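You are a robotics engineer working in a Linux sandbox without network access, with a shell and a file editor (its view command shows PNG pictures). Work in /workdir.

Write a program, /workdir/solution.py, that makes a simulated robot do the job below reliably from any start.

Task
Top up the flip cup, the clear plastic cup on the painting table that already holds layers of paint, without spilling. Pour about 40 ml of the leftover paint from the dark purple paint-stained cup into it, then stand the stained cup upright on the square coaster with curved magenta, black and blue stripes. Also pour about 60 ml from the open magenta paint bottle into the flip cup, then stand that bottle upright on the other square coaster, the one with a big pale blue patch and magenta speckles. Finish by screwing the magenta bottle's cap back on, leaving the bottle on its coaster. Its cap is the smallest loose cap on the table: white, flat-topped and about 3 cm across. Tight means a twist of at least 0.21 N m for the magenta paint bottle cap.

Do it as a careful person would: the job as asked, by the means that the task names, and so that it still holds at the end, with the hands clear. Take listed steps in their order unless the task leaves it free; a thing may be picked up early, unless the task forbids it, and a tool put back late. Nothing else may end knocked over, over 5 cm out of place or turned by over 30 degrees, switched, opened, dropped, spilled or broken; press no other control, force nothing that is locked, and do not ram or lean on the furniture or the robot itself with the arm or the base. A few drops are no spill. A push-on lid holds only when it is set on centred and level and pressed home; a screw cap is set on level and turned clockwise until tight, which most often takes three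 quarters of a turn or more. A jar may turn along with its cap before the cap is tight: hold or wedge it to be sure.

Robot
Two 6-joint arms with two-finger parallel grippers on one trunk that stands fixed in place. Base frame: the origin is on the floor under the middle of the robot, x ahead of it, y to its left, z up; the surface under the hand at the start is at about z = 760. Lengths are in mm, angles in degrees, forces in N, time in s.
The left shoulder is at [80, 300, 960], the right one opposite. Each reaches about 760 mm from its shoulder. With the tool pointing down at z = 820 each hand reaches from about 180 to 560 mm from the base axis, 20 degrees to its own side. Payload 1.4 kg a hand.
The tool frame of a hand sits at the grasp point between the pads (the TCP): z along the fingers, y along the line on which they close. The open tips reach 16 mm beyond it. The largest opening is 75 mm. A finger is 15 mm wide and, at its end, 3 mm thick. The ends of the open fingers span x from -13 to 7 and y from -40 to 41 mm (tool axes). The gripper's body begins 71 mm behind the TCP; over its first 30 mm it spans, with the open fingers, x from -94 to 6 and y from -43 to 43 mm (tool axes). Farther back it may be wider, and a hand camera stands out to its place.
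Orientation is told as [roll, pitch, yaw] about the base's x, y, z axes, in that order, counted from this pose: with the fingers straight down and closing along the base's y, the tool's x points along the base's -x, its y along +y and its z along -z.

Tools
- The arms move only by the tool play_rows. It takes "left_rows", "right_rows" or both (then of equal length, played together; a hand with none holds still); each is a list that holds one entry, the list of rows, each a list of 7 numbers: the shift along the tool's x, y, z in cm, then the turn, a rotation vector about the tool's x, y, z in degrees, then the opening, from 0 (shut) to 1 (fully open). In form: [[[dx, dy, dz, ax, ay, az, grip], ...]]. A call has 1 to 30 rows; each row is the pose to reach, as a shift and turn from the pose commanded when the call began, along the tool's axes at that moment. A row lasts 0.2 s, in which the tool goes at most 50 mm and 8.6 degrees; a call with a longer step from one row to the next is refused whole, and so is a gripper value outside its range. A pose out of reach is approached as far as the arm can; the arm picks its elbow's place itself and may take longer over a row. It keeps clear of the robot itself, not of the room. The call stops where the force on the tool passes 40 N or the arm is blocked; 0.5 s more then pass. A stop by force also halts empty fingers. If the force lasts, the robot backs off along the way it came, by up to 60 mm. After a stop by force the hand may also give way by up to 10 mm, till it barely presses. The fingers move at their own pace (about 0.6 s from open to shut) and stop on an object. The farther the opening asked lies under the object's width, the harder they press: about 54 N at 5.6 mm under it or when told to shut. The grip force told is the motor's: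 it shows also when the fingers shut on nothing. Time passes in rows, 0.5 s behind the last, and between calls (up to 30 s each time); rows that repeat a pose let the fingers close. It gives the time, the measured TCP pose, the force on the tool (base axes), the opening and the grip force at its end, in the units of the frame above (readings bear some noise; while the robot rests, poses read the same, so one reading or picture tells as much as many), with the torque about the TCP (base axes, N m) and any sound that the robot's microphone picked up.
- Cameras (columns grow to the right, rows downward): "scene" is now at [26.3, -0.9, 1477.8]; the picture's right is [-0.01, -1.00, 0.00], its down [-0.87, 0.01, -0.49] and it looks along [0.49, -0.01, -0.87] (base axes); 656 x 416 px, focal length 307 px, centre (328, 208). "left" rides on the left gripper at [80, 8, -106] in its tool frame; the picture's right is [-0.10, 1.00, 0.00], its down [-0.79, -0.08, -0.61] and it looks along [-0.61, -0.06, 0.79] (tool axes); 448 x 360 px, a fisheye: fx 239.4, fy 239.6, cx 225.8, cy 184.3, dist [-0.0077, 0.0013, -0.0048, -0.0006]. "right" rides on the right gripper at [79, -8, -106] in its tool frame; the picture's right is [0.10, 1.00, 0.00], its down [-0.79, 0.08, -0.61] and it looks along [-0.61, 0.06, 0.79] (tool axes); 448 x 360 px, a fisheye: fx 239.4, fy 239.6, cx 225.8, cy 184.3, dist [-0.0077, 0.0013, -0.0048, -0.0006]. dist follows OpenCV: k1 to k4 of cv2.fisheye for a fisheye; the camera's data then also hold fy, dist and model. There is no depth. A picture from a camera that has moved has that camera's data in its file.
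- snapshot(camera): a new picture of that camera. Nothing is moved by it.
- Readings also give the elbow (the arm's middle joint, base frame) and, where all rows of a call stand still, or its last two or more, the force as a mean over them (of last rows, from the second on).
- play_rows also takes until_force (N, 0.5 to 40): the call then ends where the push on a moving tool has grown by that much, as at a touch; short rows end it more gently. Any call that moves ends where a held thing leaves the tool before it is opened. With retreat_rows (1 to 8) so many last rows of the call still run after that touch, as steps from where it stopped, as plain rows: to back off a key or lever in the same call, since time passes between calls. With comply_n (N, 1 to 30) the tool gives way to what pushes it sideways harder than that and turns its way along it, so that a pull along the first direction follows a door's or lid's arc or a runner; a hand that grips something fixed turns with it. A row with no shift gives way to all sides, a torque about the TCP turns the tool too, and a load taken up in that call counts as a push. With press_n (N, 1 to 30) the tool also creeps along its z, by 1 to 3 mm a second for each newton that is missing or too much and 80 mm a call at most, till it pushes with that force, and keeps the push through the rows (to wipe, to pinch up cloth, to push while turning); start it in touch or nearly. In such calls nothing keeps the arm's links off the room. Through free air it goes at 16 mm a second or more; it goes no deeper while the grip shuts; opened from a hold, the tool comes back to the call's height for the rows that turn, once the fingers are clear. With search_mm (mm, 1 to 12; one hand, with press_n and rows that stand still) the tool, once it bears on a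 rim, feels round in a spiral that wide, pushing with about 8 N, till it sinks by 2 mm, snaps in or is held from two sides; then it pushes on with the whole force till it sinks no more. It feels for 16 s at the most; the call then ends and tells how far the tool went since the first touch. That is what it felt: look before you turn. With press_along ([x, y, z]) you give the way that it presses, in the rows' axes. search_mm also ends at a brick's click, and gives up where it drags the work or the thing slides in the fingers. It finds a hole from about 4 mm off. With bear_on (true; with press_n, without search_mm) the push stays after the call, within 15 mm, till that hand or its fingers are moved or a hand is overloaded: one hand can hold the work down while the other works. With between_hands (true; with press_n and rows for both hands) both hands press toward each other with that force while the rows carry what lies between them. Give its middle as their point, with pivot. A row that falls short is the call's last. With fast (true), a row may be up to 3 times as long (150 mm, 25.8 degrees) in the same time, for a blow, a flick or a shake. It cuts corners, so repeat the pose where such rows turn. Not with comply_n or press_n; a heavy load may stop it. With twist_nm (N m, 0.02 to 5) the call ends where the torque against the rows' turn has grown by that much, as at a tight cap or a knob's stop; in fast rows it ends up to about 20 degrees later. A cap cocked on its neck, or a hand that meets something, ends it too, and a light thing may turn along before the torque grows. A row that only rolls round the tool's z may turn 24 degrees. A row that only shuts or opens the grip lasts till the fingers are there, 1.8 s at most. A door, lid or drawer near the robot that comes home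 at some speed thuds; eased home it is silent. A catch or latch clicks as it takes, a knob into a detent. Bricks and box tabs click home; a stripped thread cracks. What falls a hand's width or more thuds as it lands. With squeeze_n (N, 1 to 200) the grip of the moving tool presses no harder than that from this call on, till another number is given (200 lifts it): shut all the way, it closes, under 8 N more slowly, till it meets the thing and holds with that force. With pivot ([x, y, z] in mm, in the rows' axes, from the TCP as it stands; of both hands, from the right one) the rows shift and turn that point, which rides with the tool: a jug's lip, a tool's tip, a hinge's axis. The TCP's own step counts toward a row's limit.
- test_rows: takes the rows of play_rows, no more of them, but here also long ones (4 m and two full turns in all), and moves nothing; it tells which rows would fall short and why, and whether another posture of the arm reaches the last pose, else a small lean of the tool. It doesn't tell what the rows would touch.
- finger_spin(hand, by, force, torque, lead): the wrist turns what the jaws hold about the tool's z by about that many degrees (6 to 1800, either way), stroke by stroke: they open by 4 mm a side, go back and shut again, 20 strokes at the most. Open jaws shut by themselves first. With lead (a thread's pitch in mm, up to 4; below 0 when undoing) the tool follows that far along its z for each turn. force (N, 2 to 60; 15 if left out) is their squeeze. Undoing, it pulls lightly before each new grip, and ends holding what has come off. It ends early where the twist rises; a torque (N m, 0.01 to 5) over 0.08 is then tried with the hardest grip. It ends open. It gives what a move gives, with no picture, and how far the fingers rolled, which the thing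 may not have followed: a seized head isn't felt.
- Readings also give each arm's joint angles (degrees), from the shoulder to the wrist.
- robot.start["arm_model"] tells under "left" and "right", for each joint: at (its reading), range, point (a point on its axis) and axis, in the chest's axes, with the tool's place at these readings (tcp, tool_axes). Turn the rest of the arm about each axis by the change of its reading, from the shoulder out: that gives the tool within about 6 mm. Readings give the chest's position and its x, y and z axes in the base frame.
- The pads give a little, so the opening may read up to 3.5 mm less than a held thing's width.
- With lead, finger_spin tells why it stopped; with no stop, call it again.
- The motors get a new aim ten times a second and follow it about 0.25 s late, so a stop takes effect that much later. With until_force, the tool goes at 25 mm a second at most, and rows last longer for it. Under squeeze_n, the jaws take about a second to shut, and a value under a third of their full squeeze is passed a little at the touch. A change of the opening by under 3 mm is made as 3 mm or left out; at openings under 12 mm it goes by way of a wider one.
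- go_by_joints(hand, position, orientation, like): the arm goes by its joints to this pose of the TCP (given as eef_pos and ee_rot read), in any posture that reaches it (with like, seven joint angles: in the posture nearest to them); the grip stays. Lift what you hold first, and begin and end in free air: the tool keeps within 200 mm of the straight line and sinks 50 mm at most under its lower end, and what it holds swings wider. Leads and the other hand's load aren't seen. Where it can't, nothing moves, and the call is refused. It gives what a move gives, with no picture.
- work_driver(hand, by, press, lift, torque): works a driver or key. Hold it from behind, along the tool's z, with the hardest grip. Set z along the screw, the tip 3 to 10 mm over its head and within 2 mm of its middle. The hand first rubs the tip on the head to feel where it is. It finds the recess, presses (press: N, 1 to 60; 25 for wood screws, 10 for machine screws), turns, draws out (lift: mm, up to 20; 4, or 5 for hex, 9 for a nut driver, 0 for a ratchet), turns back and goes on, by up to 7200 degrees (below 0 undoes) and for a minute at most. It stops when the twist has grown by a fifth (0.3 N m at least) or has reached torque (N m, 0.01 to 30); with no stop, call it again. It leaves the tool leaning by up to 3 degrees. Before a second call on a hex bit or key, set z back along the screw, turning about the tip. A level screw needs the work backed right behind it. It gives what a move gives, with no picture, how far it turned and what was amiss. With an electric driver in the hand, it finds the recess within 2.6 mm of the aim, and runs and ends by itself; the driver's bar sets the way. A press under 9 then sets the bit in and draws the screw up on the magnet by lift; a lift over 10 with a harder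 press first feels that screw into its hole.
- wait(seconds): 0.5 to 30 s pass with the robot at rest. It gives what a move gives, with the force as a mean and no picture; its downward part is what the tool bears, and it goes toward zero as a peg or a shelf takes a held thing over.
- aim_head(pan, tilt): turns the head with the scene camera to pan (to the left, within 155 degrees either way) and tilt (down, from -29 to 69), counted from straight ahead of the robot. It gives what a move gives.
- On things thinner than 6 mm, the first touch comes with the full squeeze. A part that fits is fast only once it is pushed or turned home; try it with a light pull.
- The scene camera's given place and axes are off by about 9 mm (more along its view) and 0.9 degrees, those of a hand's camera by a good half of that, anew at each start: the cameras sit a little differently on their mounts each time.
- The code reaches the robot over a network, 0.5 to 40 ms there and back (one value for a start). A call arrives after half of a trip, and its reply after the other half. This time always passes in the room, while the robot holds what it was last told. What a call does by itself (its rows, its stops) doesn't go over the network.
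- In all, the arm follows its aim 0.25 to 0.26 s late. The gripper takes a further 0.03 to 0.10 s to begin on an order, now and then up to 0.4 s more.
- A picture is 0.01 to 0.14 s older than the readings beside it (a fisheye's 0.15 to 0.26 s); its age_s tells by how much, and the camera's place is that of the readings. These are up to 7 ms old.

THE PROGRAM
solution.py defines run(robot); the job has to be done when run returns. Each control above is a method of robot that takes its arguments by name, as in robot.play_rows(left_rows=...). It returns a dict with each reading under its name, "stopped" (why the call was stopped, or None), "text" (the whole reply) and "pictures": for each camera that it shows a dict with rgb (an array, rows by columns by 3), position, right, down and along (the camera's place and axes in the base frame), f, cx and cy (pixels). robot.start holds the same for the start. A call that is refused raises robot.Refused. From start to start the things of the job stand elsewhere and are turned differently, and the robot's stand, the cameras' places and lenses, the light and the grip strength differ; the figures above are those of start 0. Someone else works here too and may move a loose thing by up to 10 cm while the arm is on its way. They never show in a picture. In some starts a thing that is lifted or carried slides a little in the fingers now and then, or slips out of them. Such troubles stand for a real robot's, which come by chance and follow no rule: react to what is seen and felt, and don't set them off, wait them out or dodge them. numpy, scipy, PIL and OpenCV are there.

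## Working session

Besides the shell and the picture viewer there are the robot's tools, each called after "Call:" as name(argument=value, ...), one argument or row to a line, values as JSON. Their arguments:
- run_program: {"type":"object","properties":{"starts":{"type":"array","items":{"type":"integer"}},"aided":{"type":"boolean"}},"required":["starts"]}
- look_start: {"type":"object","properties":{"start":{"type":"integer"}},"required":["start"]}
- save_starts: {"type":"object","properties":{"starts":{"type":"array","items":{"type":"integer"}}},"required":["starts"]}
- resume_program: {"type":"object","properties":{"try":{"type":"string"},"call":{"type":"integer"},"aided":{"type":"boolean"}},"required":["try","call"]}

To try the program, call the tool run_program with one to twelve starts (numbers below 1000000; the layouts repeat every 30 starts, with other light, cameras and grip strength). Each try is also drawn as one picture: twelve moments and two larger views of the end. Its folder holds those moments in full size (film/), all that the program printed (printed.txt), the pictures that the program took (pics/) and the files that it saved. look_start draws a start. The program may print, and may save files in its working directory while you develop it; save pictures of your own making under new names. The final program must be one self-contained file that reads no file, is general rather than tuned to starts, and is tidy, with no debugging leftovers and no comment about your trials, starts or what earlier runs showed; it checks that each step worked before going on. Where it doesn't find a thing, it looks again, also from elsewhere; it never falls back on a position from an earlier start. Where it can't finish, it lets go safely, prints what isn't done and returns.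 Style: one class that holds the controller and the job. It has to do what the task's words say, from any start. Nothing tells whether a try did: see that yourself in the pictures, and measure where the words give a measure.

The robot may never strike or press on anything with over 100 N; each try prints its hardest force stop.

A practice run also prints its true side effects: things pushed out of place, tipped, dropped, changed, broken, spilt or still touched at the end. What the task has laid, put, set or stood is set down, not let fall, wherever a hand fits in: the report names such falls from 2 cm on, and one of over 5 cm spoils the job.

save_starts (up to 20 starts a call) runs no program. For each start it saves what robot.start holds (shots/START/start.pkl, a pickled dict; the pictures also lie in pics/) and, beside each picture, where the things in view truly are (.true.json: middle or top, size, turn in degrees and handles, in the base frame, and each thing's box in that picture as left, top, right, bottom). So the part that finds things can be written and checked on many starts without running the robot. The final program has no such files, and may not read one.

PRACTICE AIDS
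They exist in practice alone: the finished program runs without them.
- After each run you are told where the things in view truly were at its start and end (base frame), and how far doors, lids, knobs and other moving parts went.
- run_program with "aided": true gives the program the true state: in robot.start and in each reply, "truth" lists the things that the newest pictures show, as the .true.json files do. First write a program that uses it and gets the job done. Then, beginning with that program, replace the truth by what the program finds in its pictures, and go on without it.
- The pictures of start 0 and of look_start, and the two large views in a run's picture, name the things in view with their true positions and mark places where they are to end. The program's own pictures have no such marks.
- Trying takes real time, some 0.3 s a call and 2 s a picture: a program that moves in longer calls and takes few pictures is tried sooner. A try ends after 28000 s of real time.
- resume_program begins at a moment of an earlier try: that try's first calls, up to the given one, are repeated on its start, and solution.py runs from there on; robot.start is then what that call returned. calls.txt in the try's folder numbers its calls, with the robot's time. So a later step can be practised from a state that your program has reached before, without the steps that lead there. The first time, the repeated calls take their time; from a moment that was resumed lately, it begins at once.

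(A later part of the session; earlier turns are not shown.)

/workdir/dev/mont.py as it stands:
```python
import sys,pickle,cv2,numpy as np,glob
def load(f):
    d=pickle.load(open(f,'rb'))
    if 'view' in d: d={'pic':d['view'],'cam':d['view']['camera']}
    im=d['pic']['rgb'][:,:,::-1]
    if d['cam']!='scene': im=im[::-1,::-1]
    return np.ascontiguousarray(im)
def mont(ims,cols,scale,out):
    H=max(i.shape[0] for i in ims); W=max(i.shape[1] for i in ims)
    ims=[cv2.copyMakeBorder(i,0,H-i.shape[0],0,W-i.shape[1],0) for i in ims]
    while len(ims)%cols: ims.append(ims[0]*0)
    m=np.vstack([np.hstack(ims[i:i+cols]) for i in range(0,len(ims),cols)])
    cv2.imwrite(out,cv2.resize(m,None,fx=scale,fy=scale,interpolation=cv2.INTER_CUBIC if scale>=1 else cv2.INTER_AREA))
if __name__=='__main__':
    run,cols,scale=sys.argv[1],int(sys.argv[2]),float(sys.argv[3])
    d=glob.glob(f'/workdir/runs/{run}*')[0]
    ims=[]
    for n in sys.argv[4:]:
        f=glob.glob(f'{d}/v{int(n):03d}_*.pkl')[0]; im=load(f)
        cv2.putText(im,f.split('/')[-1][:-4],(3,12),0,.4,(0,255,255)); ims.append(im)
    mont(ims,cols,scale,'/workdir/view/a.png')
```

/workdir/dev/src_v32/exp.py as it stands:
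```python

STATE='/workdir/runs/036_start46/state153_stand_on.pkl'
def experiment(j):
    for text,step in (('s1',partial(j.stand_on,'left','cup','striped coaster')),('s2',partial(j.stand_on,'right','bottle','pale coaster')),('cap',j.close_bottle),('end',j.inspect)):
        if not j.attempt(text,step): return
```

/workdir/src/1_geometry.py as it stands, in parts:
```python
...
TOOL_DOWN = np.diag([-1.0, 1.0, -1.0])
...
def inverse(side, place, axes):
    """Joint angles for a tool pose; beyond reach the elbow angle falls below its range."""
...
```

```bash
cd /workdir; grep -v test_rows runs/040_start52/log.txt | awk -F'[][ ]' '$2>=95' | grep -vE "pursue|twist" | cut -c1-190 | head -90; wc -l /tmp/s2.txt; grep -E "FAIL|noview|limit|/-" /tmp/s2.txt | cut -c1-420
```

```text
[99 150] search cap [24] 15 [-0.9 -1.6] 0.64
[100 150] == reach_for right cap 18
[105 155] search cap [25] 12 [-0.9 -1.2] 0.66
[108 159] search cap [26] 12 [-2.  -1.4] 0.53
[110 164]   -> reach_for True 1s
[113 170] == steady_bottle
[119 176] search bottle [28] 15 [ 2.4 -4.1] 0.71
[122 179] search bottle [29] 15 [ 2.2 -3.4] 0.86
[123 179] == reach_for left bottle -69
[128 191] search bottle [30] 12 [ 0.7 -4.7] 0.76
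[131 196]   -> reach_for True 2s
[132 197] == seat_cap 72
[140 208]   hold cap [31] [6.1 5.4] err [ 1.8 -2.   3.1] tilt 1.0 1 w 30.3 => err [ 1.7 -1.7  2.2] tilt 1.5 d [0.4 0.2 0.8] 0.6
[140 208]   mouth [452.7  49.1 938.2] d [0.9 4.5 0. ] rel [-4.8 -4.3 28.5] true rel [-5.  -2.  27.5] tilts 1 0
[145 212]   hold cap [32] [5.2 5.1] err [ 1.6 -2.5  2. ] tilt 0.2 1 w 30.3 => err [ 1.8 -2.2  2. ] tilt 0.8 d [-0.5 -0.1  0.3] -0.6
[145 212]   mouth [452.7  48.  938.2] d [ 0.  -1.1  0. ] rel [ 0.5  1.6 26.4] true rel [ 0.   3.  25.5] tilts 1 0
[158 224]   lowered [ 0.8  0.7 -0.3] [4.4, 1.9, 5.3] true rel [1.  3.  0.5] tilts 1 0
[162 227]   hold cap [33] [5.1 5. ] err [ 3.1 -1.9  1.7] tilt 0.0 0 w 30.3 => err [ 2.9 -2.   1.8] tilt 0.3 d [-0.   0.1 -0.2] -0.3
[162 227]   mouth [453.2  49.  938.8] d [0.5 1.  0. ] rel [-1.  -1.3 34.6] true rel [-2.   1.  34.5] tilts 0 0
[166 230]   hold cap [34] [5.8 5.2] err [ 1.5 -1.   2.6] tilt 0.2 0 w 30.3 => err [ 1.5 -0.5  1.8] tilt 1.9 d [0.3 0.2 0.8] 1.8
[166 230]   mouth [452.9  48.7 938.8] d [-0.3 -0.3  0. ] rel [ 0.8  0.2 27.5] true rel [ 1.   1.  27.5] tilts 0 0
[179 242]   lowered [ 2.2  0.4 -0.7] [6.9, 3.7, 3.7] true rel [3.  3.  0.5] tilts 2 0
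[181 261] >> play_rows ['the right tool went since the first touch: [2.8, 4.4, 0.2]']
[188 269]   hold cap [35] [5.3 5.1] err [ 1.6 -1.4  1.1] tilt 0.4 2 w 30.3 => err [ 1.4 -1.   1.3] tilt 1.0 d [-0.4  0.2  0.1] -0.7
[188 269]   mouth [449.8  46.  938.9] d [-3.1 -2.7  0. ] rel [ 3.9  3.7 34.9] true rel [ 4.   5.  35.5] tilts 2 0
[191 271]   hold cap [36] [5.3 5.1] err [ 1.6 -1.2  1.4] tilt 0.2 1 w 30.3 => err [ 1.9 -1.8  1.6] tilt 0.3 d [ 0.2 -0.5 -0.4] -0.1
[191 271]   mouth [449.5  45.5 938.9] d [-0.3 -0.5  0. ] rel [ 0.7 -0.6 27.2] true rel [ 0.   1.  27.5] tilts 1 0
[204 283]   lowered [  0.5  -0.  -11.8] [2.2, 1.5, 3.0] true rel [  0.    1.  -10.5] tilts 0 0
[205 286]   -> seat_cap [448.3  44.5 925.2] 5s
[205 286] == screw 72 16
[206 289]   swivel 16 56.4 False [ 2.5 -0.4  1.1] [-4.3, -4.2, 9.3] [0.04, -0.08, 0.1] 30.3 true rel [  2.    1.  -11.5] tilts 1 1 [-88.0, -83.0]
[209 295]   swivel 72 -57.2 False [-11.8 -20.  -29.5] [-3.2, -2.0, 1.6] [-0.04, -0.06, -0.07] 43.5 true rel [  1.    0.  -10.5] tilts 1 1 [-90.0, -85.0]
[215 306]   swivel 16 56.4 False [ 0.2 -1.6 -0.9] [2.9, 2.1, 0.3] [-0.24, -0.07, 0.15] 30.6 true rel [  1.   -1.  -11.5] tilts 1 1 [-146.0, -85.0]
[218 313]   swivel 72 -57.3 False [ -8.5 -12.1 -24.3] [0.5, 0.1, 3.1] [0.0, -0.1, -0.04] 43.2 true rel [  1.   -1.  -11.5] tilts 1 1 [-147.0, -85.0]
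[224 322]   swivel 16 56.1 False [ 1.8 -2.   1.1] [-3.6, -4.6, -0.6] [-0.19, -0.1, 0.11] 30.9 true rel [  1.    0.  -12.5] tilts 1 1 [157.0, -85.0]
[227 330]   swivel 72 -57.4 False [-10.2 -15.  -25.8] [-0.5, -1.8, 2.1] [-0.01, -0.03, -0.02] 42.5 true rel [  1.    0.  -12.5] tilts 1 1 [156.0, -85.0]
[231 338]   swivel 16 56.2 False [ 0.6 -2.2 -1.2] [-0.4, -1.2, -0.3] [-0.2, 0.02, 0.14] 30.6 true rel [  2.   -1.  -12.5] tilts 1 1 [100.0, -85.0]
[234 345]   swivel 72 -57.3 False [ -8.1 -12.4 -25.8] [-5.5, -3.7, 1.4] [-0.01, -0.1, 0.0] 43.9 true rel [  1.    0.  -12.5] tilts 1 1 [100.0, -85.0]
[240 355] >> play_rows ['stopped in row 10 (right hand): the torque grew by the amount asked; the commanded pose is now the measured one']
[241 357]   swivel 16 34.1 True [-1.7 -3.  -3.2] [0.2, 0.4, 0.6] [-0.04, 0.06, -0.09] 30.6 true rel [  2.    0.  -13.5] tilts 1 1 [66.0, -85.0]
[257 373] PRINT The cap is tight after 259 degrees, at about 0.32 N m.
[258 374] == release right 52
[263 381] == release left 52
96 /tmp/s2.txt
(20, 5, 1) gap(-2, 'p2 right') w | cup p42 -95/0.4 | way(-70, -145, 9)/0.3 cam270,-120 | down -103 | w | bottle p12 19/0.6 | way(5, 80, 0)/1.0 cam360,135 | down 51 | cap p65 18/-5.5 | w | bottle p7 9/0.8 | stroke 96,48/0.9 12s
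(10, 6, 1) gap(-5, 'cap left') w | cup p42 -79/0.7 | w | way(-80, -125, 0)/1.0 cam360,-105 | down -87 | w | bottle p12 35/1.0 | way(15, 90, 0)/1.0 cam270,90 | down 75 | cap p65 18/0.8 | w | bottle p12 -111/-5.1 | stroke 104,24/1.5 7s
(23, 7, 1) gap(12, 'end left') w | cup p42 -87/-1.4 | way(-90, -165, 0)/0.9 cam360,-150 | down -95 | w | bottle p12 51/1.0 | way(15, 90, 0)/1.0 cam360,90 | down 11 | cap p65 10/0.8 | w | bottle p20 -21/0.6 | stroke 104,24/1.0 15s
(7, 8, 1) gap(15, 'p1 left') w | cup p42 -71/-1.5 | way(-70, -145, 0)/0.9 cam360,-135 | down -103 | w | bottle p12 27/1.0 | way(10, 85, 0)/1.0 cam310,90 | down 19 | cap p65 18/0.8 | w | bottle p7 -93/0.9 | stroke 88,8/1.1 8s
```

```bash
cd /workdir/dev; cat > t83.py <<'E'
from sv import *
f=open(f'../runs/{sys.argv[1]}/record.pkl','rb'); a0,a1=map(int,sys.argv[2:4])
while True:
    try: n,tool,a,r=pickle.load(f)
    except EOFError: break
    if a0<=n<=a1 and 'right_eef_pos' in r:
        A=Rotation.from_euler('xyz',r['right_ee_rot'],degrees=True).as_matrix()@TOOL_DOWN
        R=np.array(a['right_rows'][0]) if 'right_rows' in a else None
        print(n,tool,None if R is None else (len(R),R[-1]),r['right_eef_pos'],inverse('right',np.array(r['right_eef_pos']),A),r['right_joint angles'] if 'right_joint angles' in r else [k for k in r if 'joint' in k],r['right_wrist_force'])
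E
python3 t83.py 040_start52 203 222
```

```text
203 play_rows (2, array([ 0.1,  0.3,  0.3, -0.4,  0.1, -0.3,  0. ])) [463.3, 24.3, 942.5] [ 34.3  40.5  60.7  52.5  67.6 -34.5] [34.3, 40.6, 0.0, 60.7, 52.5, 67.6, -34.4] [4.6, 3.4, 3.7]
204 play_rows (2, array([ 0.2, -0. ,  0.2, -0. ,  0.2,  0.8,  0. ])) [463.7, 23.9, 942.4] [ 34.2  40.7  60.5  52.6  67.5 -34.4] [34.3, 40.6, 0.0, 60.6, 52.6, 67.6, -34.4] [2.2, 1.5, 3.0]
205 play_rows (8, array([ 3.9,  1.1,  2.4, -3.9,  6.6,  2.7,  0. ])) [462.5, 24.1, 940.5] [ 34.3  40.5  61.2  52.2  67.3 -34.6] [34.3, 40.6, 0.0, 61.2, 52.3, 67.3, -34.6] [-2.7, -1.6, 10.3]
206 play_rows (15, array([ 0.2,  0.6,  0.6, 33.5,  2.2, 45.5,  0. ])) [460.1, 26.2, 939.3] [ 42.1  38.   65.7  47.  104.   19.2] [42.1, 38.0, 0.0, 65.8, 46.9, 104.0, 19.1] [-4.3, -4.2, 9.3]
207 play_rows (2, array([-0.2, -0.2, -0.2,  0. , -0.7, -0.6,  0. ])) [460.1, 26.2, 939.5] [ 42.1  37.9  65.8  46.9 104.1  19.1] [42.1, 38.0, 0.0, 65.8, 46.8, 104.1, 19.1] [-1.9, -1.6, 9.5]
208 play_rows (3, array([0. , 0. , 0. , 0. , 0. , 0. , 0.6])) [461.8, 25.5, 922.6] [ 41.9  39.4  66.9  45.4 104.   20.1] [41.8, 39.4, 0.0, 66.9, 45.4, 104.0, 20.1] [1.9, 1.7, 6.3]
209 play_rows (15, array([ -0.8,  -0.3,  -1.2, -34. ,  -2.5, -46. ,   0.6])) [451.7, 6.2, 913.3] [ 34.1  42.9  61.3  56.7  69.7 -35.6] [34.2, 42.9, 0.0, 61.5, 56.6, 69.7, -35.5] [-3.2, -2.0, 1.6]
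210 play_rows (6, array([-4.1, -0.1, -2.4,  2.6, -7.9, -2.1,  0.6])) [455.5, 27.6, 932.8] [ 34.7  41.6  60.8  53.3  66.5 -34. ] [34.8, 41.6, 0.0, 60.9, 53.1, 66.5, -34.0] [1.9, 0.9, -1.3]
211 play_rows (2, array([ 0.3, -1. , -0.7,  2.4,  0.3, -0.6,  0.6])) [460.5, 24.3, 938.0] [ 34.4  40.9  60.9  52.8  67.3 -34.6] [34.4, 40.9, 0.0, 60.9, 52.8, 67.3, -34.6] [1.0, 0.2, -0.9]
212 play_rows (1, array([-0.2, -0.1, -0.2,  0.7, -0.3,  0.6,  0.6])) [464.2, 24.7, 942.6] [ 34.4  40.3  61.3  51.7  67.9 -33.7] [34.4, 40.3, 0.0, 61.2, 51.7, 67.9, -33.8] [10.1, 6.0, 2.6]
213 play_rows (1, array([ 0.8,  0.3,  0.9, -1.9,  1.2, -0.2,  0.6])) [460.9, 24.7, 938.8] [ 34.5  40.4  61.7  52.   67.5 -34.5] [34.5, 40.4, 0.0, 61.8, 51.9, 67.5, -34.5] [-5.3, -3.4, -1.2]
214 play_rows (6, array([0., 0., 0., 0., 0., 0., 0.])) [461.5, 23.5, 939.0] [ 34.3  40.4  61.7  52.1  67.4 -34.7] [34.3, 40.4, 0.0, 61.7, 52.1, 67.4, -34.7] [-2.1, -1.3, -0.5]
215 play_rows (15, array([-0.6,  0.7,  0.2, 32.7,  0.9, 46.5,  0. ])) [458.0, 24.9, 937.6] [ 41.8  38.1  65.7  47.6 102.8  19.4] [41.7, 38.2, 0.0, 65.6, 47.7, 102.8, 19.3] [2.9, 2.1, 0.3]
216 play_rows (8, array([ 4.8, -1.6,  3. ,  3.5,  9.2, -2.7,  0. ])) [458.4, 22.8, 935.8] [ 41.8  37.9  66.4  47.2 103.4  19.4] [41.8, 37.9, 0.0, 66.5, 47.0, 103.4, 19.4] [-1.2, 0.3, 9.9]
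217 play_rows (3, array([0. , 0. , 0. , 0. , 0. , 0. , 0.6])) [458.1, 22.5, 922.4] [ 41.7  39.4  66.6  46.9 103.3  20.1] [41.7, 39.4, 0.0, 66.6, 46.9, 103.4, 20.1] [3.3, 1.9, 6.4]
218 play_rows (15, array([ -1.2,  -0.1,  -1. , -33.2,  -3.6, -46.3,   0.6])) [454.8, 13.3, 917.8] [ 34.2  42.3  62.1  54.4  68.4 -35.4] [34.2, 42.3, 0.0, 62.1, 54.4, 68.5, -35.3] [0.5, 0.1, 3.1]
219 play_rows (4, array([-3.3, -0.1, -2.2,  2.5, -5.5, -1.4,  0.6])) [455.5, 21.3, 927.3] [ 34.4  42.   61.   54.   67.1 -34.3] [34.4, 42.0, 0.0, 61.0, 54.0, 67.2, -34.3] [2.0, 0.7, -0.3]
220 play_rows (2, array([-0.7, -0.5, -0.7,  2.2, -1.2, -0.9,  0.6])) [459.9, 24.9, 935.7] [ 34.5  41.2  60.9  52.8  67.4 -34.1] [34.5, 41.2, 0.0, 60.9, 52.8, 67.4, -34.1] [3.1, 1.1, 0.2]
221 play_rows (1, array([-0.2, -0.5, -0.5,  0.9, -0.6, -0.8,  0.6])) [464.4, 24.4, 942.8] [ 34.3  40.6  60.7  52.3  67.7 -34.3] [34.3, 40.6, 0.0, 60.7, 52.2, 67.7, -34.3] [5.1, 4.3, 0.4]
222 play_rows (1, array([ 0.1,  0.4,  0.2, -0.7,  0.1,  0.4,  0.6])) [462.4, 25.1, 942.0] [ 34.4  40.3  61.3  52.   67.6 -34.2] [34.5, 40.3, 0.0, 61.4, 51.9, 67.7, -34.1] [10.3, 6.1, 2.5]
```

```bash
cd /workdir; wc -l src/*.py; cat src/7_cap.py
```

```text
  330 src/1_geometry.py
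  328 src/2_vision.py
  446 src/3_control.py
  162 src/4_find.py
  183 src/5_handle.py
  135 src/6_pour.py
  165 src/7_cap.py
   53 src/8_job.py
  105 src/dbg.py
   15 src/dbg_body.py
   19 src/dbg_survey.py
   11 src/exp.py
 1952 total

    # ---- The cap ----

    def cap_pose(self, foot, azimuth):
        return self.tool_pose('right', foot, turn([0, 0, azimuth]))

    def cap_azimuth(self):
        return azimuth_of(self.held_pose('right')[1][:, 0])

    def cap_grasp(self):
        """The steepest grasp of the cap with which the right hand can turn it on the bottle."""
        mouth = self.things['bottle'] + MOUTH_HEIGHT * UP
        for grasp in CAP_GRASPS:
            poses = [self.way_in(grasp, mouth + 34 * UP, azimuth)[-1] for azimuth in (24, 64)]
            if joint_margin([self.joints_for('right', pose) for pose in poses]) > 6:
                break
        return grasp

    def plan_strokes(self, holding):
        """Merit, start and end of the best stroke on the cap beside the left hand in this pose."""
        mouth = self.things['bottle'] + MOUTH_HEIGHT * UP
        holder = self.spheres('left', self.joints_for('left', holding), width=57) - [0, 0, 0, 6]
        azimuths = np.arange(-40, 116, 8)
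        azimuths = azimuths[azimuths >= min(azimuth_of(holding[1][:, 2]) + HANDS_APART, 64)]
        feet = mouth - 13 * UP, mouth + 34 * UP
        merits = [self.merit('right', [self.cap_pose(foot, azimuth) for foot in feet],
                             20, ignore=['bottle'], other=holder, width=44)
                  for azimuth in azimuths]
        return max((min(merits[k:k + count + 1]) + count / 20, azimuths[k + count], azimuths[k])
                   for count in range(4, 11) for k in range(len(azimuths) - count))

    def steady_bottle(self):
        """Hold the bottle on its coaster with the left hand, leaving room for the right."""
        if self.arms['left'].grip > 0:
            self.grip('left', 'bottle', STEADYING_GRASPS,
                      lambda pose: self.plan_strokes(pose)[0] / 2)
            self.relax('left')

    def find_mouth(self, mouth):
        """Middle of the bottle's mouth at its known height, as seen past the held cap."""
        view = self.look('right')
        self.check_hold('right', [view])
        mouth, match = search_mouth(view, mouth)
        if match < GOOD_MATCH['mouth']:
            raise RuntimeError("the bottle's mouth cannot be seen")
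        self.things['bottle'] = np.r_[mouth[:2], self.things['bottle'][2]]
        return mouth

    def lower_cap(self, mouth, azimuth):
        """Lower the cap along the neck's axis till it rests; return its height."""
        for rise, tolerance in ((8, 1.2), (3, 0.5)):
            self.glide('right', self.cap_pose(mouth + rise * UP, azimuth), 0.25)
            self.settle('right', self.cap_pose(mouth + rise * UP, azimuth), tolerance)
        heights = [self.held_pose('right')[0][2]]
        while len(heights) < 3 or heights[-3] - heights[-1] > 2 and heights[-1] > mouth[2] - 16:
            self.glide('right', self.cap_pose(np.r_[mouth[:2], heights[-1] - 3], azimuth), 0.1)
            heights.append(self.held_pose('right')[0][2])
        return heights[-1]

    def feel_for_neck(self):
        """Let the cap, which rests on the rim, search round for the neck; return its height."""
        self.relax('right')
        self.send('right', [self.arms['right'].aim] * 3, press_n=5, search_mm=6,
                  press_along=(-self.pose('right')[1][2]).tolist())
        return self.held_pose('right')[0][2]

    def seat_cap(self, azimuth):
        """Set the cap level on the neck, so that it sinks onto the thread."""
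        mouth = self.things['bottle'] + (MOUTH_HEIGHT + FLEX) * UP
        top = mouth[2]
        self.travel('right', self.cap_pose(mouth + 35 * UP, azimuth))
        for attempt, further in enumerate((0, 0, -1.2, 1.2, 0, -2.4, 2.4)):
            for rise, tolerance in ((33, 1.5), (27, 1.2)):
                self.settle('right', self.cap_pose(mouth + rise * UP, azimuth), tolerance)
                mouth = self.find_mouth(mouth)
            rim = height = self.lower_cap(mouth + further * heading(azimuth), azimuth)
            if attempt and height > top - 7:
                height = self.feel_for_neck()
            if height < top - 7:
                self.relax('right')
                return self.held_pose('right')[0]
            self.lift_cap(14)
            mouth[2] = np.clip(rim + 0.7 * FLEX, top - 4, top + 4)
        self.lift_cap(20)
        raise RuntimeError('the cap does not go onto the neck')

    def lift_cap(self, rise):
        place, axes = self.pose('right')
        self.glide('right', (place + rise * UP, axes), 0.25)

    def swivel(self, foot, azimuth, **options):
        """Turn the right hand about the bottle's axis; return the angle and any stop."""
        start = self.cap_azimuth()
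        path = [self.joints_for('right', self.cap_pose(foot, angle))
                for angle in np.linspace(start, azimuth, int(abs(azimuth - start) / 4) + 2)[1:]]
        stopped = self.follow('right', path, 0.9, **options)
        return start - self.cap_azimuth(), stopped

    def prove_twist(self):
        """Wind the hand on in small steps; return the twist that the cap withstands, if enough."""
        self.set_grip('right', 0.0, squeeze_n=PROVING_SQUEEZE)
        arm, start = self.arms['right'], self.cap_azimuth()
        for _ in range(22):
            place, axes = arm.aim
            wound = axes @ turn(-0.6 * arm.held.axes[:, 2])
            if self.send('right', [(place + (axes - wound) @ arm.held.foot, wound)] * 2):
                break
            twist = self.reading['right_ft_torque'][2]
            if twist >= PROVING_TWIST:
                return twist - JOINT_DRAG
            if start - self.cap_azimuth() > 10:
                break
        return None

    def regrip(self, foot, azimuth):
        """Open the fingers round the cap, turn them to an azimuth and shut them again."""
        self.relax('right')
        self.set_grip('right', 0.58)
        self.swivel(foot, azimuth)
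        self.settle('right', self.cap_pose(foot, azimuth), 2)
        self.set_grip('right', 0.0, squeeze_n=GRASPS['cap'].squeeze)

    def screw(self, foot, start, end):
        """Turn the cap clockwise, stroke by stroke, till it is tight; else take it off again."""
        total = 0
        for _ in range(14):
            turned, stopped = self.swivel(foot, end, twist_nm=STOPPING_TWIST)
            total += turned
            twist = stopped and 'torque' in stopped and self.prove_twist()
            if twist and total >= LEAST_TURN:
                print(f'The cap is tight after {total:.0f} degrees, at about {twist:.2f} N m.')
                return
            if twist:
                self.relax('right')
                self.swivel(foot, start)
                for _ in range(int(np.ceil((total - turned) / (start - end)))):
                    self.regrip(foot, end)
                    self.swivel(foot, start)
                break
            self.regrip(foot, start)
        self.lift_cap(45)
        raise RuntimeError('the cap does not run down its thread')

    def close_bottle(self):
        """Screw the cap on with the right hand while the left one holds the bottle."""
        if self.failures == 2:
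            self.let_go()
        self.take('right', 'cap', self.cap_grasp())
        self.travel('right', self.home('right'))
        self.steady_bottle()
        _, start, end = self.plan_strokes(self.pose('left'))
        self.screw(self.seat_cap(start), start, end)
        self.arms['right'].held = None

    def clear_hands(self):
        """Open the hands that carry nothing and take them out of the way."""
        for side in ('right', 'left'):
            arm = self.arms[side]
            if arm.held:
                continue
            if arm.grip == 0:
                self.relax(side)
                self.release(side, 52)
                self.travel(side, self.home(side))
        self.go_home()
```

```bash
cd /workdir; cat src/3_control.py; cat src/exp.py; cat src/mk.sh
```

```text
class PaintJob:
    """The controller of both arms, and the job."""

    def __init__(self, robot):
        self.robot = robot
        self.reading = dict(robot.start)
        self.calibration = np.zeros(48)
        self.covariance = np.diag(np.r_[SCENE_SPREAD, ARM_SPREAD, ARM_SPREAD] ** 2)
        self.scene = None
        self.things = {}
        self.level = USUAL_LEVEL
        self.failures = 0
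        self.poured = dict.fromkeys(POURS, 0)
        self.arms = {}
        for side in SIGN:
            place, axes = self.read_pose(side)
            camera = self.make_view(side, robot.start['pictures'][side])
            self.arms[side] = SimpleNamespace(
                aim=(place, axes), lag=np.zeros(6), grip=1.0, held=None,
                seen_at=self.joints(side), mount=(axes.T @ (camera.place - place),
                                                  axes.T @ camera.axes))

    # ---- Readings and calibration ----

    def call(self, tool, **arguments):
        reply = getattr(self.robot, tool)(**arguments)
        self.reading.update(reply)
        return reply

    def read_pose(self, side):
        axes = Rotation.from_euler('xyz', self.reading[side + '_ee_rot'], degrees=True)
        return np.array(self.reading[side + '_eef_pos'], float), axes.as_matrix() @ TOOL_DOWN

    def joints(self, side):
        return inverse(side, *self.read_pose(side))

    def width(self, side):
        return self.reading[side + '_gripper_width']

    def bears(self, side):
        """Whether a hand or its load presses down on something."""
        return self.reading[side + '_wrist_force'][2] > BEARING

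    def true_skeleton(self, side, q, calibration=None):
        errors = (self.calibration if calibration is None else calibration)[PART[side]]
        joints, place, axes = skeleton(side, q + errors[OFFSET] + errors[DRIFT])
        return joints + errors[SHIFT], place + errors[SHIFT], axes

    def pose(self, side):
        """Where the tool truly is."""
        return self.true_skeleton(side, self.joints(side))[1:]

    def held_pose(self, side):
        """Foot point and axes of what a hand holds."""
        (place, axes), held = self.pose(side), self.arms[side].held
        return place + axes @ held.foot, axes @ held.axes

    def tool_pose(self, side, foot, axes):
        """The tool's pose that gives the held thing this foot point and these axes."""
        held = self.arms[side].held
        tool = axes @ held.axes.T
        return foot - tool @ held.foot, tool

    def joints_for(self, side, pose):
        """The joint readings at which the tool truly has this pose."""
        errors = self.calibration[PART[side]]
        return inverse(side, pose[0] - errors[SHIFT], pose[1]) - errors[OFFSET] - errors[DRIFT]

    def mount(self, side, calibration):
        error = calibration[PART[side]][MOUNT]
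        place, axes = self.arms[side].mount
        return place + error[:3], turn(error[3:]) @ axes

    def place_camera(self, view, calibration):
        """Set a view's place and axes according to a calibration."""
        if view.camera == 'scene':
            error = calibration[PART['scene']]
            view.place, view.axes = view.told[0] + error[:3], turn(error[3:]) @ view.told[1]
        else:
            _, place, axes = self.true_skeleton(view.camera, view.joints, calibration)
            shift, rotation = self.mount(view.camera, calibration)
            view.place, view.axes = place + axes @ shift, axes @ rotation

    def refine(self, misfit, start, tolerance):
        """Calibration and covariance that weigh pixel misfits against what is known so far."""
        root = np.linalg.cholesky(self.covariance)
        state = np.linalg.solve(root, start - self.calibration)
        for _ in range(4):
            calibration = self.calibration + root @ state
            error = misfit(calibration)
            slope = np.array([misfit(calibration + 1e-3 * step) - error for step in root.T]) * 1e3
            weight = 1 / np.sqrt(tolerance ** 2 + (error ** 2).sum(1, keepdims=True))
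            slope = (slope * weight).reshape(len(state), -1)
            information = slope @ slope.T + np.eye(len(state))
            state -= np.linalg.solve(information, slope @ (error * weight).ravel() + state)
        return self.calibration + root @ state, root @ np.linalg.inv(information) @ root.T

    def register(self, view):
        """Update the calibration from the cloth in a hand's view; tell whether it was found."""
        arm, scene = self.arms[view.camera], self.scene
        drift = np.arange(48)[PART[view.camera]][DRIFT]
        kept = np.exp(-np.linalg.norm(view.joints - arm.seen_at) / 40 - 0.02)
        arm.seen_at = view.joints
        self.calibration[drift] *= kept
        self.covariance[drift] *= kept
        self.covariance[:, drift] *= kept
        self.covariance[drift, drift] += (1 - kept ** 2) * ARM_SPREAD[DRIFT] ** 2

        def misfit(calibration):
            self.place_camera(view, calibration)
            self.place_camera(scene, calibration)
            return project(view, on_table(scene, there)) - here

        rough = self.covariance.diagonal()[PART[view.camera]][OFFSET].max() > 2
        result, found = (self.calibration, self.covariance), False
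        for search, tolerance in ((24, 4), (8, 2), (4, 1)) if rough else ((7, 2), (4, 1)):
            self.place_camera(view, result[0])
            self.place_camera(scene, result[0])
            here, there = match_cloth(view, scene, search)
            if len(here) < 10:
                break
            if search > 10:
                error = misfit(result[0])
                alike = np.linalg.norm(error[:, None] - error, axis=-1) < 9
                here, there = (pixels[alike[alike.sum(1).argmax()]] for pixels in (here, there))
            result = self.refine(misfit, result[0], tolerance)
        else:
            fitting = np.linalg.norm(misfit(result[0]), axis=1) < 1.6
            found = fitting.sum() >= max(10, 0.45 * len(fitting))
        if found:
            self.calibration, self.covariance = result
        self.place_camera(view, self.calibration)
        self.place_camera(scene, self.calibration)
        return found

    def calibrate_mount(self, side, views):
        """Fix the camera's place on the hand from the open fingertips, dark in all views."""
        bright = np.sort([view.rgb.mean(-1, dtype=np.float32) for view in views], 0)[-1]
        limit = 0.45 * (np.percentile(bright[170:260, 100:350], 10)
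                        + np.percentile(bright[130:200, 100:350], 60))
        dark = cv2.resize(bright[120:250], None, fx=4, fy=4, interpolation=cv2.INTER_CUBIC) < limit
        labels = cv2.connectedComponents(dark.astype(np.uint8))[1]
        points = FINGERTIP * [[1, -1, 1], [1, 1, 1]]

        def tips(calibration):
            place, axes = self.mount(side, calibration)
            return to_pixels(views[0], (points - place) @ axes)

        seen = []
        for (column, _), outward in zip(tips(self.calibration), (-1, 1)):
            rows, columns = np.nonzero(labels == labels[4 * 110, int(4 * (column + 18 * outward))])
            top = rows.min()
            seen.append([(columns[rows < top + 16].mean() - 1.5) / 4, (top - 2) / 4 + 120])
        if np.abs(tips(self.calibration) - seen).max() < 20:
            self.calibration, self.covariance = self.refine(
                lambda calibration: tips(calibration) - seen, self.calibration, 0.8)

    # ---- Pictures ----

    def make_view(self, camera, picture):
        left, _, right = np.linalg.svd(np.c_[picture['right'], picture['down'], picture['along']])
        told = np.array(picture['position'], float), left @ right
        fisheye = picture.get('model') == 'fisheye'
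        return SimpleNamespace(
            camera=camera, rgb=np.ascontiguousarray(picture['rgb']), told=told,
            place=told[0], axes=told[1], joints=self.joints(camera) if camera in SIGN else None,
            focal=np.array([picture['f'], picture.get('fy', picture['f'])]),
            centre=np.array([picture['cx'], picture['cy']]) - 0.5,
            level=self.level, edges={}, lens=np.r_[picture['dist'][::-1], 1] if fisheye else None)

    def snapshot(self, camera):
        view = self.make_view(camera, self.call('snapshot', camera=camera)['pictures'][camera])
        self.place_camera(view, self.calibration)
        return view

    def look(self, camera):
        """A calibrated view, with the parts that the robot itself hides marked."""
        self.call('wait', seconds=0.5)
        view = self.snapshot(camera)
        view.open = self.open_part(view)
        if camera in SIGN:
            view.registered = self.register(view)
        return view

    def open_part(self, view):
        """Mask that is 1 where the robot is not in the way."""
        mask = np.ones(view.rgb.shape[:2], np.uint8)
        ball = ring(12) @ view.axes.T
        for side in SIGN:
            place, axes = self.pose(side)
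            if side != view.camera:
                for sphere in self.spheres(side, self.joints(side), with_load=False):
                    hide(mask, view, sphere[:3] + ball * (sphere[3] + 6))
                continue
            half = self.width(side) / 2
            for sign in (-1, 1):
                finger = [(7, half - 1, 17), (7, half + 4, 17), (-9, half - 1, 16),
                          (-94, half - 1, -62), (7, half - 1, -64), (7, half + 24, -52)]
                hide(mask, view, place + (np.array(finger) * [1, sign, 1]) @ axes.T)
            body = itertools.product((-94, 8), np.linspace(-45, 45, 5), (-100, -62))
            hide(mask, view, place + np.array(list(body)) @ axes.T)
        if view.lens is not None:
            lit = np.zeros_like(mask)
            mask &= cv2.circle(lit, tuple(view.centre.astype(int).tolist()), 245, 1, -1)
        return mask.astype(np.float32)

    # ---- Motion ----

    def rows(self, side, poses):
        """The argument that takes a hand through these poses."""
        (place, axes), grip = self.arms[side].aim, self.arms[side].grip
        rows = [np.r_[axes.T @ (p - place) / 10, turn_vector(axes.T @ a), grip] for p, a in poses]
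        return {side + '_rows': [[row.tolist() for row in rows]]}

    def send(self, side, poses, **options):
        """Play commanded poses, one a row; return the reason if the robot stopped early."""
        arm = self.arms[side]
        for first in range(0, len(poses), 30):
            part = poses[first:first + 30]
            reply = self.call('play_rows', **self.rows(side, part), **options)
            arm.aim = part[-1]
            trouble = reply['stopped'] or ('out of reach' in reply['text'] and 'out of reach')
            if trouble or 'press_n' in options:
                arm.aim, arm.lag = self.read_pose(side), np.zeros(6)
            self.check_grip(side, trouble)
            if trouble:
                return trouble
        return None

    def check_grip(self, side, trouble):
        """Give up the present step if the fingers have lost what they held."""
        arm = self.arms[side]
        if arm.held and arm.grip == 0:
            if trouble:
                self.call('wait', seconds=1.0)
            if self.width(side) < GRASPS[arm.held.name].widths[0] - 6:
                name = arm.held.name
                self.things[name], arm.held = np.r_[self.held_pose(side)[0][:2], TABLE], None
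                raise RuntimeError(f'the {name} slipped out of the fingers')

    def follow(self, side, path, pace=1.0, **options):
        """Go through joint readings, keeping the present sag and allowing for joint friction."""
        arm = self.arms[side]
        path = np.vstack([self.joints(side), *path])
        poses = [forward(side, q) for q in path]
        steps = [max(np.linalg.norm(b[0] - a[0]) / 30,
                     np.linalg.norm(turn_vector(a[1].T @ b[1])) / 5, 1e-6)
                 for a, b in zip(poses, poses[1:])]
        along = np.r_[0, np.cumsum(steps)] / pace
        count = int(along[-1] * 1.1) + 1
        speeds = np.minimum(np.minimum(np.arange(count), np.arange(count)[::-1]) + 1, 3.0)
        while along[-1] * speeds.max() > speeds.sum():
            speeds = np.insert(speeds, len(speeds) // 2, 3.0)
        stations = np.cumsum(speeds) / speeds.sum() * along[-1]
        last = path[0]
        sag = inverse(side, *arm.aim) - last - JOINT_FRICTION * arm.lag
        commands = []
        for q in np.array([np.interp(stations, along, joint) for joint in path.T]).T:
            arm.lag = np.clip(arm.lag + (q - last) / 0.1, -1, 1)
            last = q
            command = np.clip(q + sag + JOINT_FRICTION * arm.lag, *(JOINT_RANGE + [0.3, -0.3]).T)
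            commands.append(forward(side, command))
        return self.send(side, commands, **options)

    def glide(self, side, pose, pace=0.4, **options):
        """Move the tool along a straight line."""
        path = [self.joints_for(side, step) for step in straight(self.pose(side), pose)]
        return self.follow(side, path, pace, **options)

    def settle(self, side, pose, tolerance=1.2):
        """Work off what sag and friction have left of the way to a pose."""
        for _ in range(4):
            place, axes = self.pose(side)
            if max(np.linalg.norm(place - pose[0]),
                   2 * np.linalg.norm(turn_vector(axes.T @ pose[1]))) < tolerance:
                break
            if self.bears(side) and pose[0][2] < place[2] or self.glide(side, pose):
                break

    def set_grip(self, side, opening, **options):
        arm = self.arms[side]
        arm.grip = opening
        self.send(side, [arm.aim] * (6 if opening == 0 else 3), **options)

    # ---- Planning ----

    def spheres(self, side, q, with_load=True, width=None):
        joints, place, axes = self.true_skeleton(side, q)
        spheres = np.vstack([hand_spheres(side, place, axes, width or self.width(side)),
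                             arm_spheres(joints)])
        held = self.arms[side].held
        if held and with_load:
            points = place + (held.foot + held.skin @ held.axes.T) @ axes.T
            spheres = np.vstack([spheres, np.c_[points, np.zeros(len(points))]])
        return spheres

    def clearance(self, side, path, ignore=(), other=None, width=None):
        """Least gap to the things, table, far clutter, trunk and other arm at each step."""
        if other is None:
            other = self.spheres(OTHER[side], self.joints(OTHER[side]))
        spheres = np.array([self.spheres(side, q, width=width) for q in path])
        points, radii = spheres[..., :3], spheres[..., 3]
        x, y, z = np.moveaxis(points, -1, 0)
        gaps = [z - TABLE + 14, np.maximum(x - 30, np.abs(y) - 100),
                np.hypot((x - 165).clip(0), (z - 905).clip(0)) + np.where(radii > 45, 100, 0)]
        gaps += [distance_to(SHAPES[name], points - foot) + (14 if name in PATTERNS else 0)
                 for name, foot in self.things.items() if name not in ignore]
        if 'flip cup' in self.things:
            edge = max(self.things['flip cup'][0] + 60, 640)
            gaps += [np.maximum(edge + depth - x, z - TABLE - height)
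                     for depth, height in ((0, 85), (150, 300))]
        if len(other):
            squares = ((points ** 2).sum(-1)[..., None] + (other[:, :3] ** 2).sum(1)
                       - 2 * points @ other[:, :3].T)
            gaps.append((np.sqrt(np.abs(squares)) - other[:, 3]).min(-1) - 12)
        return (np.min(gaps, 0) - radii).min(1)

    def merit(self, side, poses, enough=35, **options):
        """How well a set of poses keeps off obstacles and joint stops; below 0 if it does not."""
        path = [self.joints_for(side, pose) for pose in poses]
        margin = joint_margin(path) - 2
        if margin < 0:
            return margin - 100
        gap = self.clearance(side, path, **options).min()
        return gap if gap < 0 else np.sqrt(min(gap / enough, 1) * min(margin / 12, 1))

    def swing(self, side, start, end):
        """Joint readings from one pose to another, by the joints; a held thing stays upright."""
        first, last = self.joints_for(side, start), self.joints_for(side, end)
        path = np.linspace(first, last, int(np.abs(last - first).max() / 3) + 2)[1:]
        held = self.arms[side].held
        if held is None or held.name == 'cap':
            return list(path)
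        leans = np.linspace(start[1] @ held.axes[:, 2], end[1] @ held.axes[:, 2], len(path) + 1)[1:]
        poses = [self.true_skeleton(side, q)[1:] for q in path]
        return [self.joints_for(side, (place, turn_onto(axes @ held.axes[:, 2], lean) @ axes))
                for (place, axes), lean in zip(poses, leans)]

    def candidate_paths(self, side, goal, exits):
        """Reachable ways to a pose that begin with one of some shifts, the shortest first."""
        start = self.pose(side)
        routes, least = [], min(0.5, joint_margin(self.joints(side)) - 0.5)
        detours = [None] if self.arms[side].held else [None, self.home(side)]
        detours += [((start[0] + goal[0]) / 2 * [1, 1, 0] + [x, y * SIGN[side], 1040],
                     start[1] @ turn(turn_vector(start[1].T @ goal[1]) / 2))
                    for x, y in ((0, 0), (-80, 0), (0, 120), (60, 60))]
        for shift, drop, via in itertools.product(exits, RISES, detours):
            high, over = (start[0] + shift, start[1]), (goal[0] + drop * UP, goal[1])
            stations = [high, over] if via is None else [high, via, over]
            length = sum(np.linalg.norm(a[0] - b[0]) for a, b in zip(stations, stations[1:]))
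            routes.append((length + np.linalg.norm(shift) + drop + 100 * len(stations), stations))
        for _, stations in sorted(routes, key=lambda route: route[0]):
            if joint_margin([self.joints_for(side, pose) for pose in stations]) < least:
                continue
            path = [self.joints_for(side, pose) for pose in straight(start, stations[0])]
            for a, b in zip(stations, stations[1:]):
                path += self.swing(side, a, b)
            path += [self.joints_for(side, pose) for pose in straight(stations[-1], goal)]
            if joint_margin(path) >= least:
                yield path

    def allowed(self, side, path):
        """Whether the robot would let an arm go this way past its own body and other arm."""
        poses = [forward(side, q) for q in path[::-(len(path) // 30 + 1)][::-1]]
        return 'would meet' not in self.call('test_rows', **self.rows(side, poses))['text']

    def clear_paths(self, side, goal):
        """Ways to a pose that keep well clear of everything, then those that barely do."""
        ends = self.clearance(side, [self.joints(side), self.joints_for(side, goal)])
        narrow = []
        for exits, least in ((np.multiply.outer(RISES, UP), -14),
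                             (np.vstack([ring(6) * 40 + z * UP for z in (40, 100)]), -np.inf)):
            for path in itertools.islice(self.candidate_paths(side, goal, exits), 100):
                moved = np.abs(np.array(path)[:, None] - [path[0], path[-1]]).max(-1)
                gaps = self.clearance(side, path)
                wanted = np.minimum((ends - 3 + moved * 1.5).min(1), 30)
                if np.all(gaps >= wanted):
                    yield path
                elif np.all(gaps > np.minimum(wanted - 6, 0)):
                    narrow.append(((gaps - wanted).min(), path))
            narrow.sort(key=lambda way: -way[0])
            while narrow and narrow[0][0] > least:
                yield narrow.pop(0)[1]

    def route(self, side, goal):
        """A short and clear way to a pose, or None."""
        paths = itertools.islice(self.clear_paths(side, goal), 8)
        return next((path for path in paths if self.allowed(side, path)), None)

    def pursue(self, side, path):
        """Follow a route to its end, or give up the present step."""
        if path is None:
            raise RuntimeError(f'the {side} hand has no clear way')
        trouble = self.follow(side, path, 0.6 if self.arms[side].held else 1.0)
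        if trouble:
            raise RuntimeError(f'the {side} hand was stopped: {trouble}')

    def travel(self, side, goal):
        self.pursue(side, self.route(side, goal))

    def approach(self, side, path, name, watcher):
        """Follow a route toward a thing, unless a look on the way shows that it was moved."""
        known, zone = self.things[name], SHAPES[name] + [0, MOVED_BY]
        if path is not None and zone[-1, 0] > 30:
            stop = np.argmax([(distance_to(zone, spheres[:, :3] - known) - spheres[:, 3]).min() < 12
                              for spheres in (self.spheres(side, q) for q in path)])
            if stop > 2:
                self.pursue(side, path[:stop])
                self.find(name, [self.look(watcher)])
                if np.linalg.norm(self.things[name] - known) > 15:
                    return False
                path = path[stop:]
        self.pursue(side, path)
        return True

    @staticmethod
    def home(side):
        return np.array([340.0, 340.0 * SIGN[side], 1015.0]), attitude(0, 72)

    def calibrate(self):
        """Take the scene picture that all others refer to, and let each hand see the table."""
        for side in SIGN:
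            place, axes = self.pose(side)
            self.glide(side, (place + 100 * UP, axes), 1.0)
            self.travel(side, self.home(side))
        self.call('aim_head', pan=0, tilt=55)
        self.scene = self.look('scene')
        self.scene.cloth = self.scene.open
        views = []
        for side, sign in SIGN.items():
            own = [self.look(side)]
            for x, y, azimuth, pitch in ((370, 170, 10, 75), (520, 190, 5, 60), (420, 130, 70, 66)):
                place = np.array([x, y * sign, 1000.0])
                self.travel(side, (place, attitude(-azimuth * sign, pitch)))
                own.append(self.look(side))
            self.travel(side, self.home(side))
            if sum(view.registered for view in own) < 2:
                raise RuntimeError(f'the {side} camera does not recognise the table')
            self.calibrate_mount(side, own)
            views += [view for view in own if view.registered]
        scene = PART['scene']
        gain = self.covariance[:, scene] @ np.linalg.inv(self.covariance[scene, scene])
        self.covariance -= 0.9999 * gain @ self.covariance[scene]
        return [view for view in views if self.register(view)]


def experiment(j):
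    j.attempt('survey',j.survey); c=j.things['cup'][:2]
    k=int(np.argmin([np.linalg.norm(c-p) for p in ((494,300),CUP4,(495,188),(511,71))])); j.log('case',k)
    if k==3:
        j.plan_pour=lambda side: max(j.pour_choices(side,18))[2]
        j.attempt('pour',partial(j.pour,'left','cup')); j.let_go(); return
    if k: j.cap_grasp=lambda: CAP_GRASPS[k+1]
    for text,step in (('s2',partial(j.stand_on,'right','bottle','pale coaster')),('cap',j.close_bottle),('end',j.clear_hands)):
        if not j.attempt(text,step): return
CUP4=(565.0, 228.0)
cd /workdir/src; if [ "$1" = final ]; then cat [0-9]_*.py > ../solution.py; else cat [0-9]_*.py dbg.py $1 > ../solution.py; fi; python3 -m py_compile ../solution.py
```

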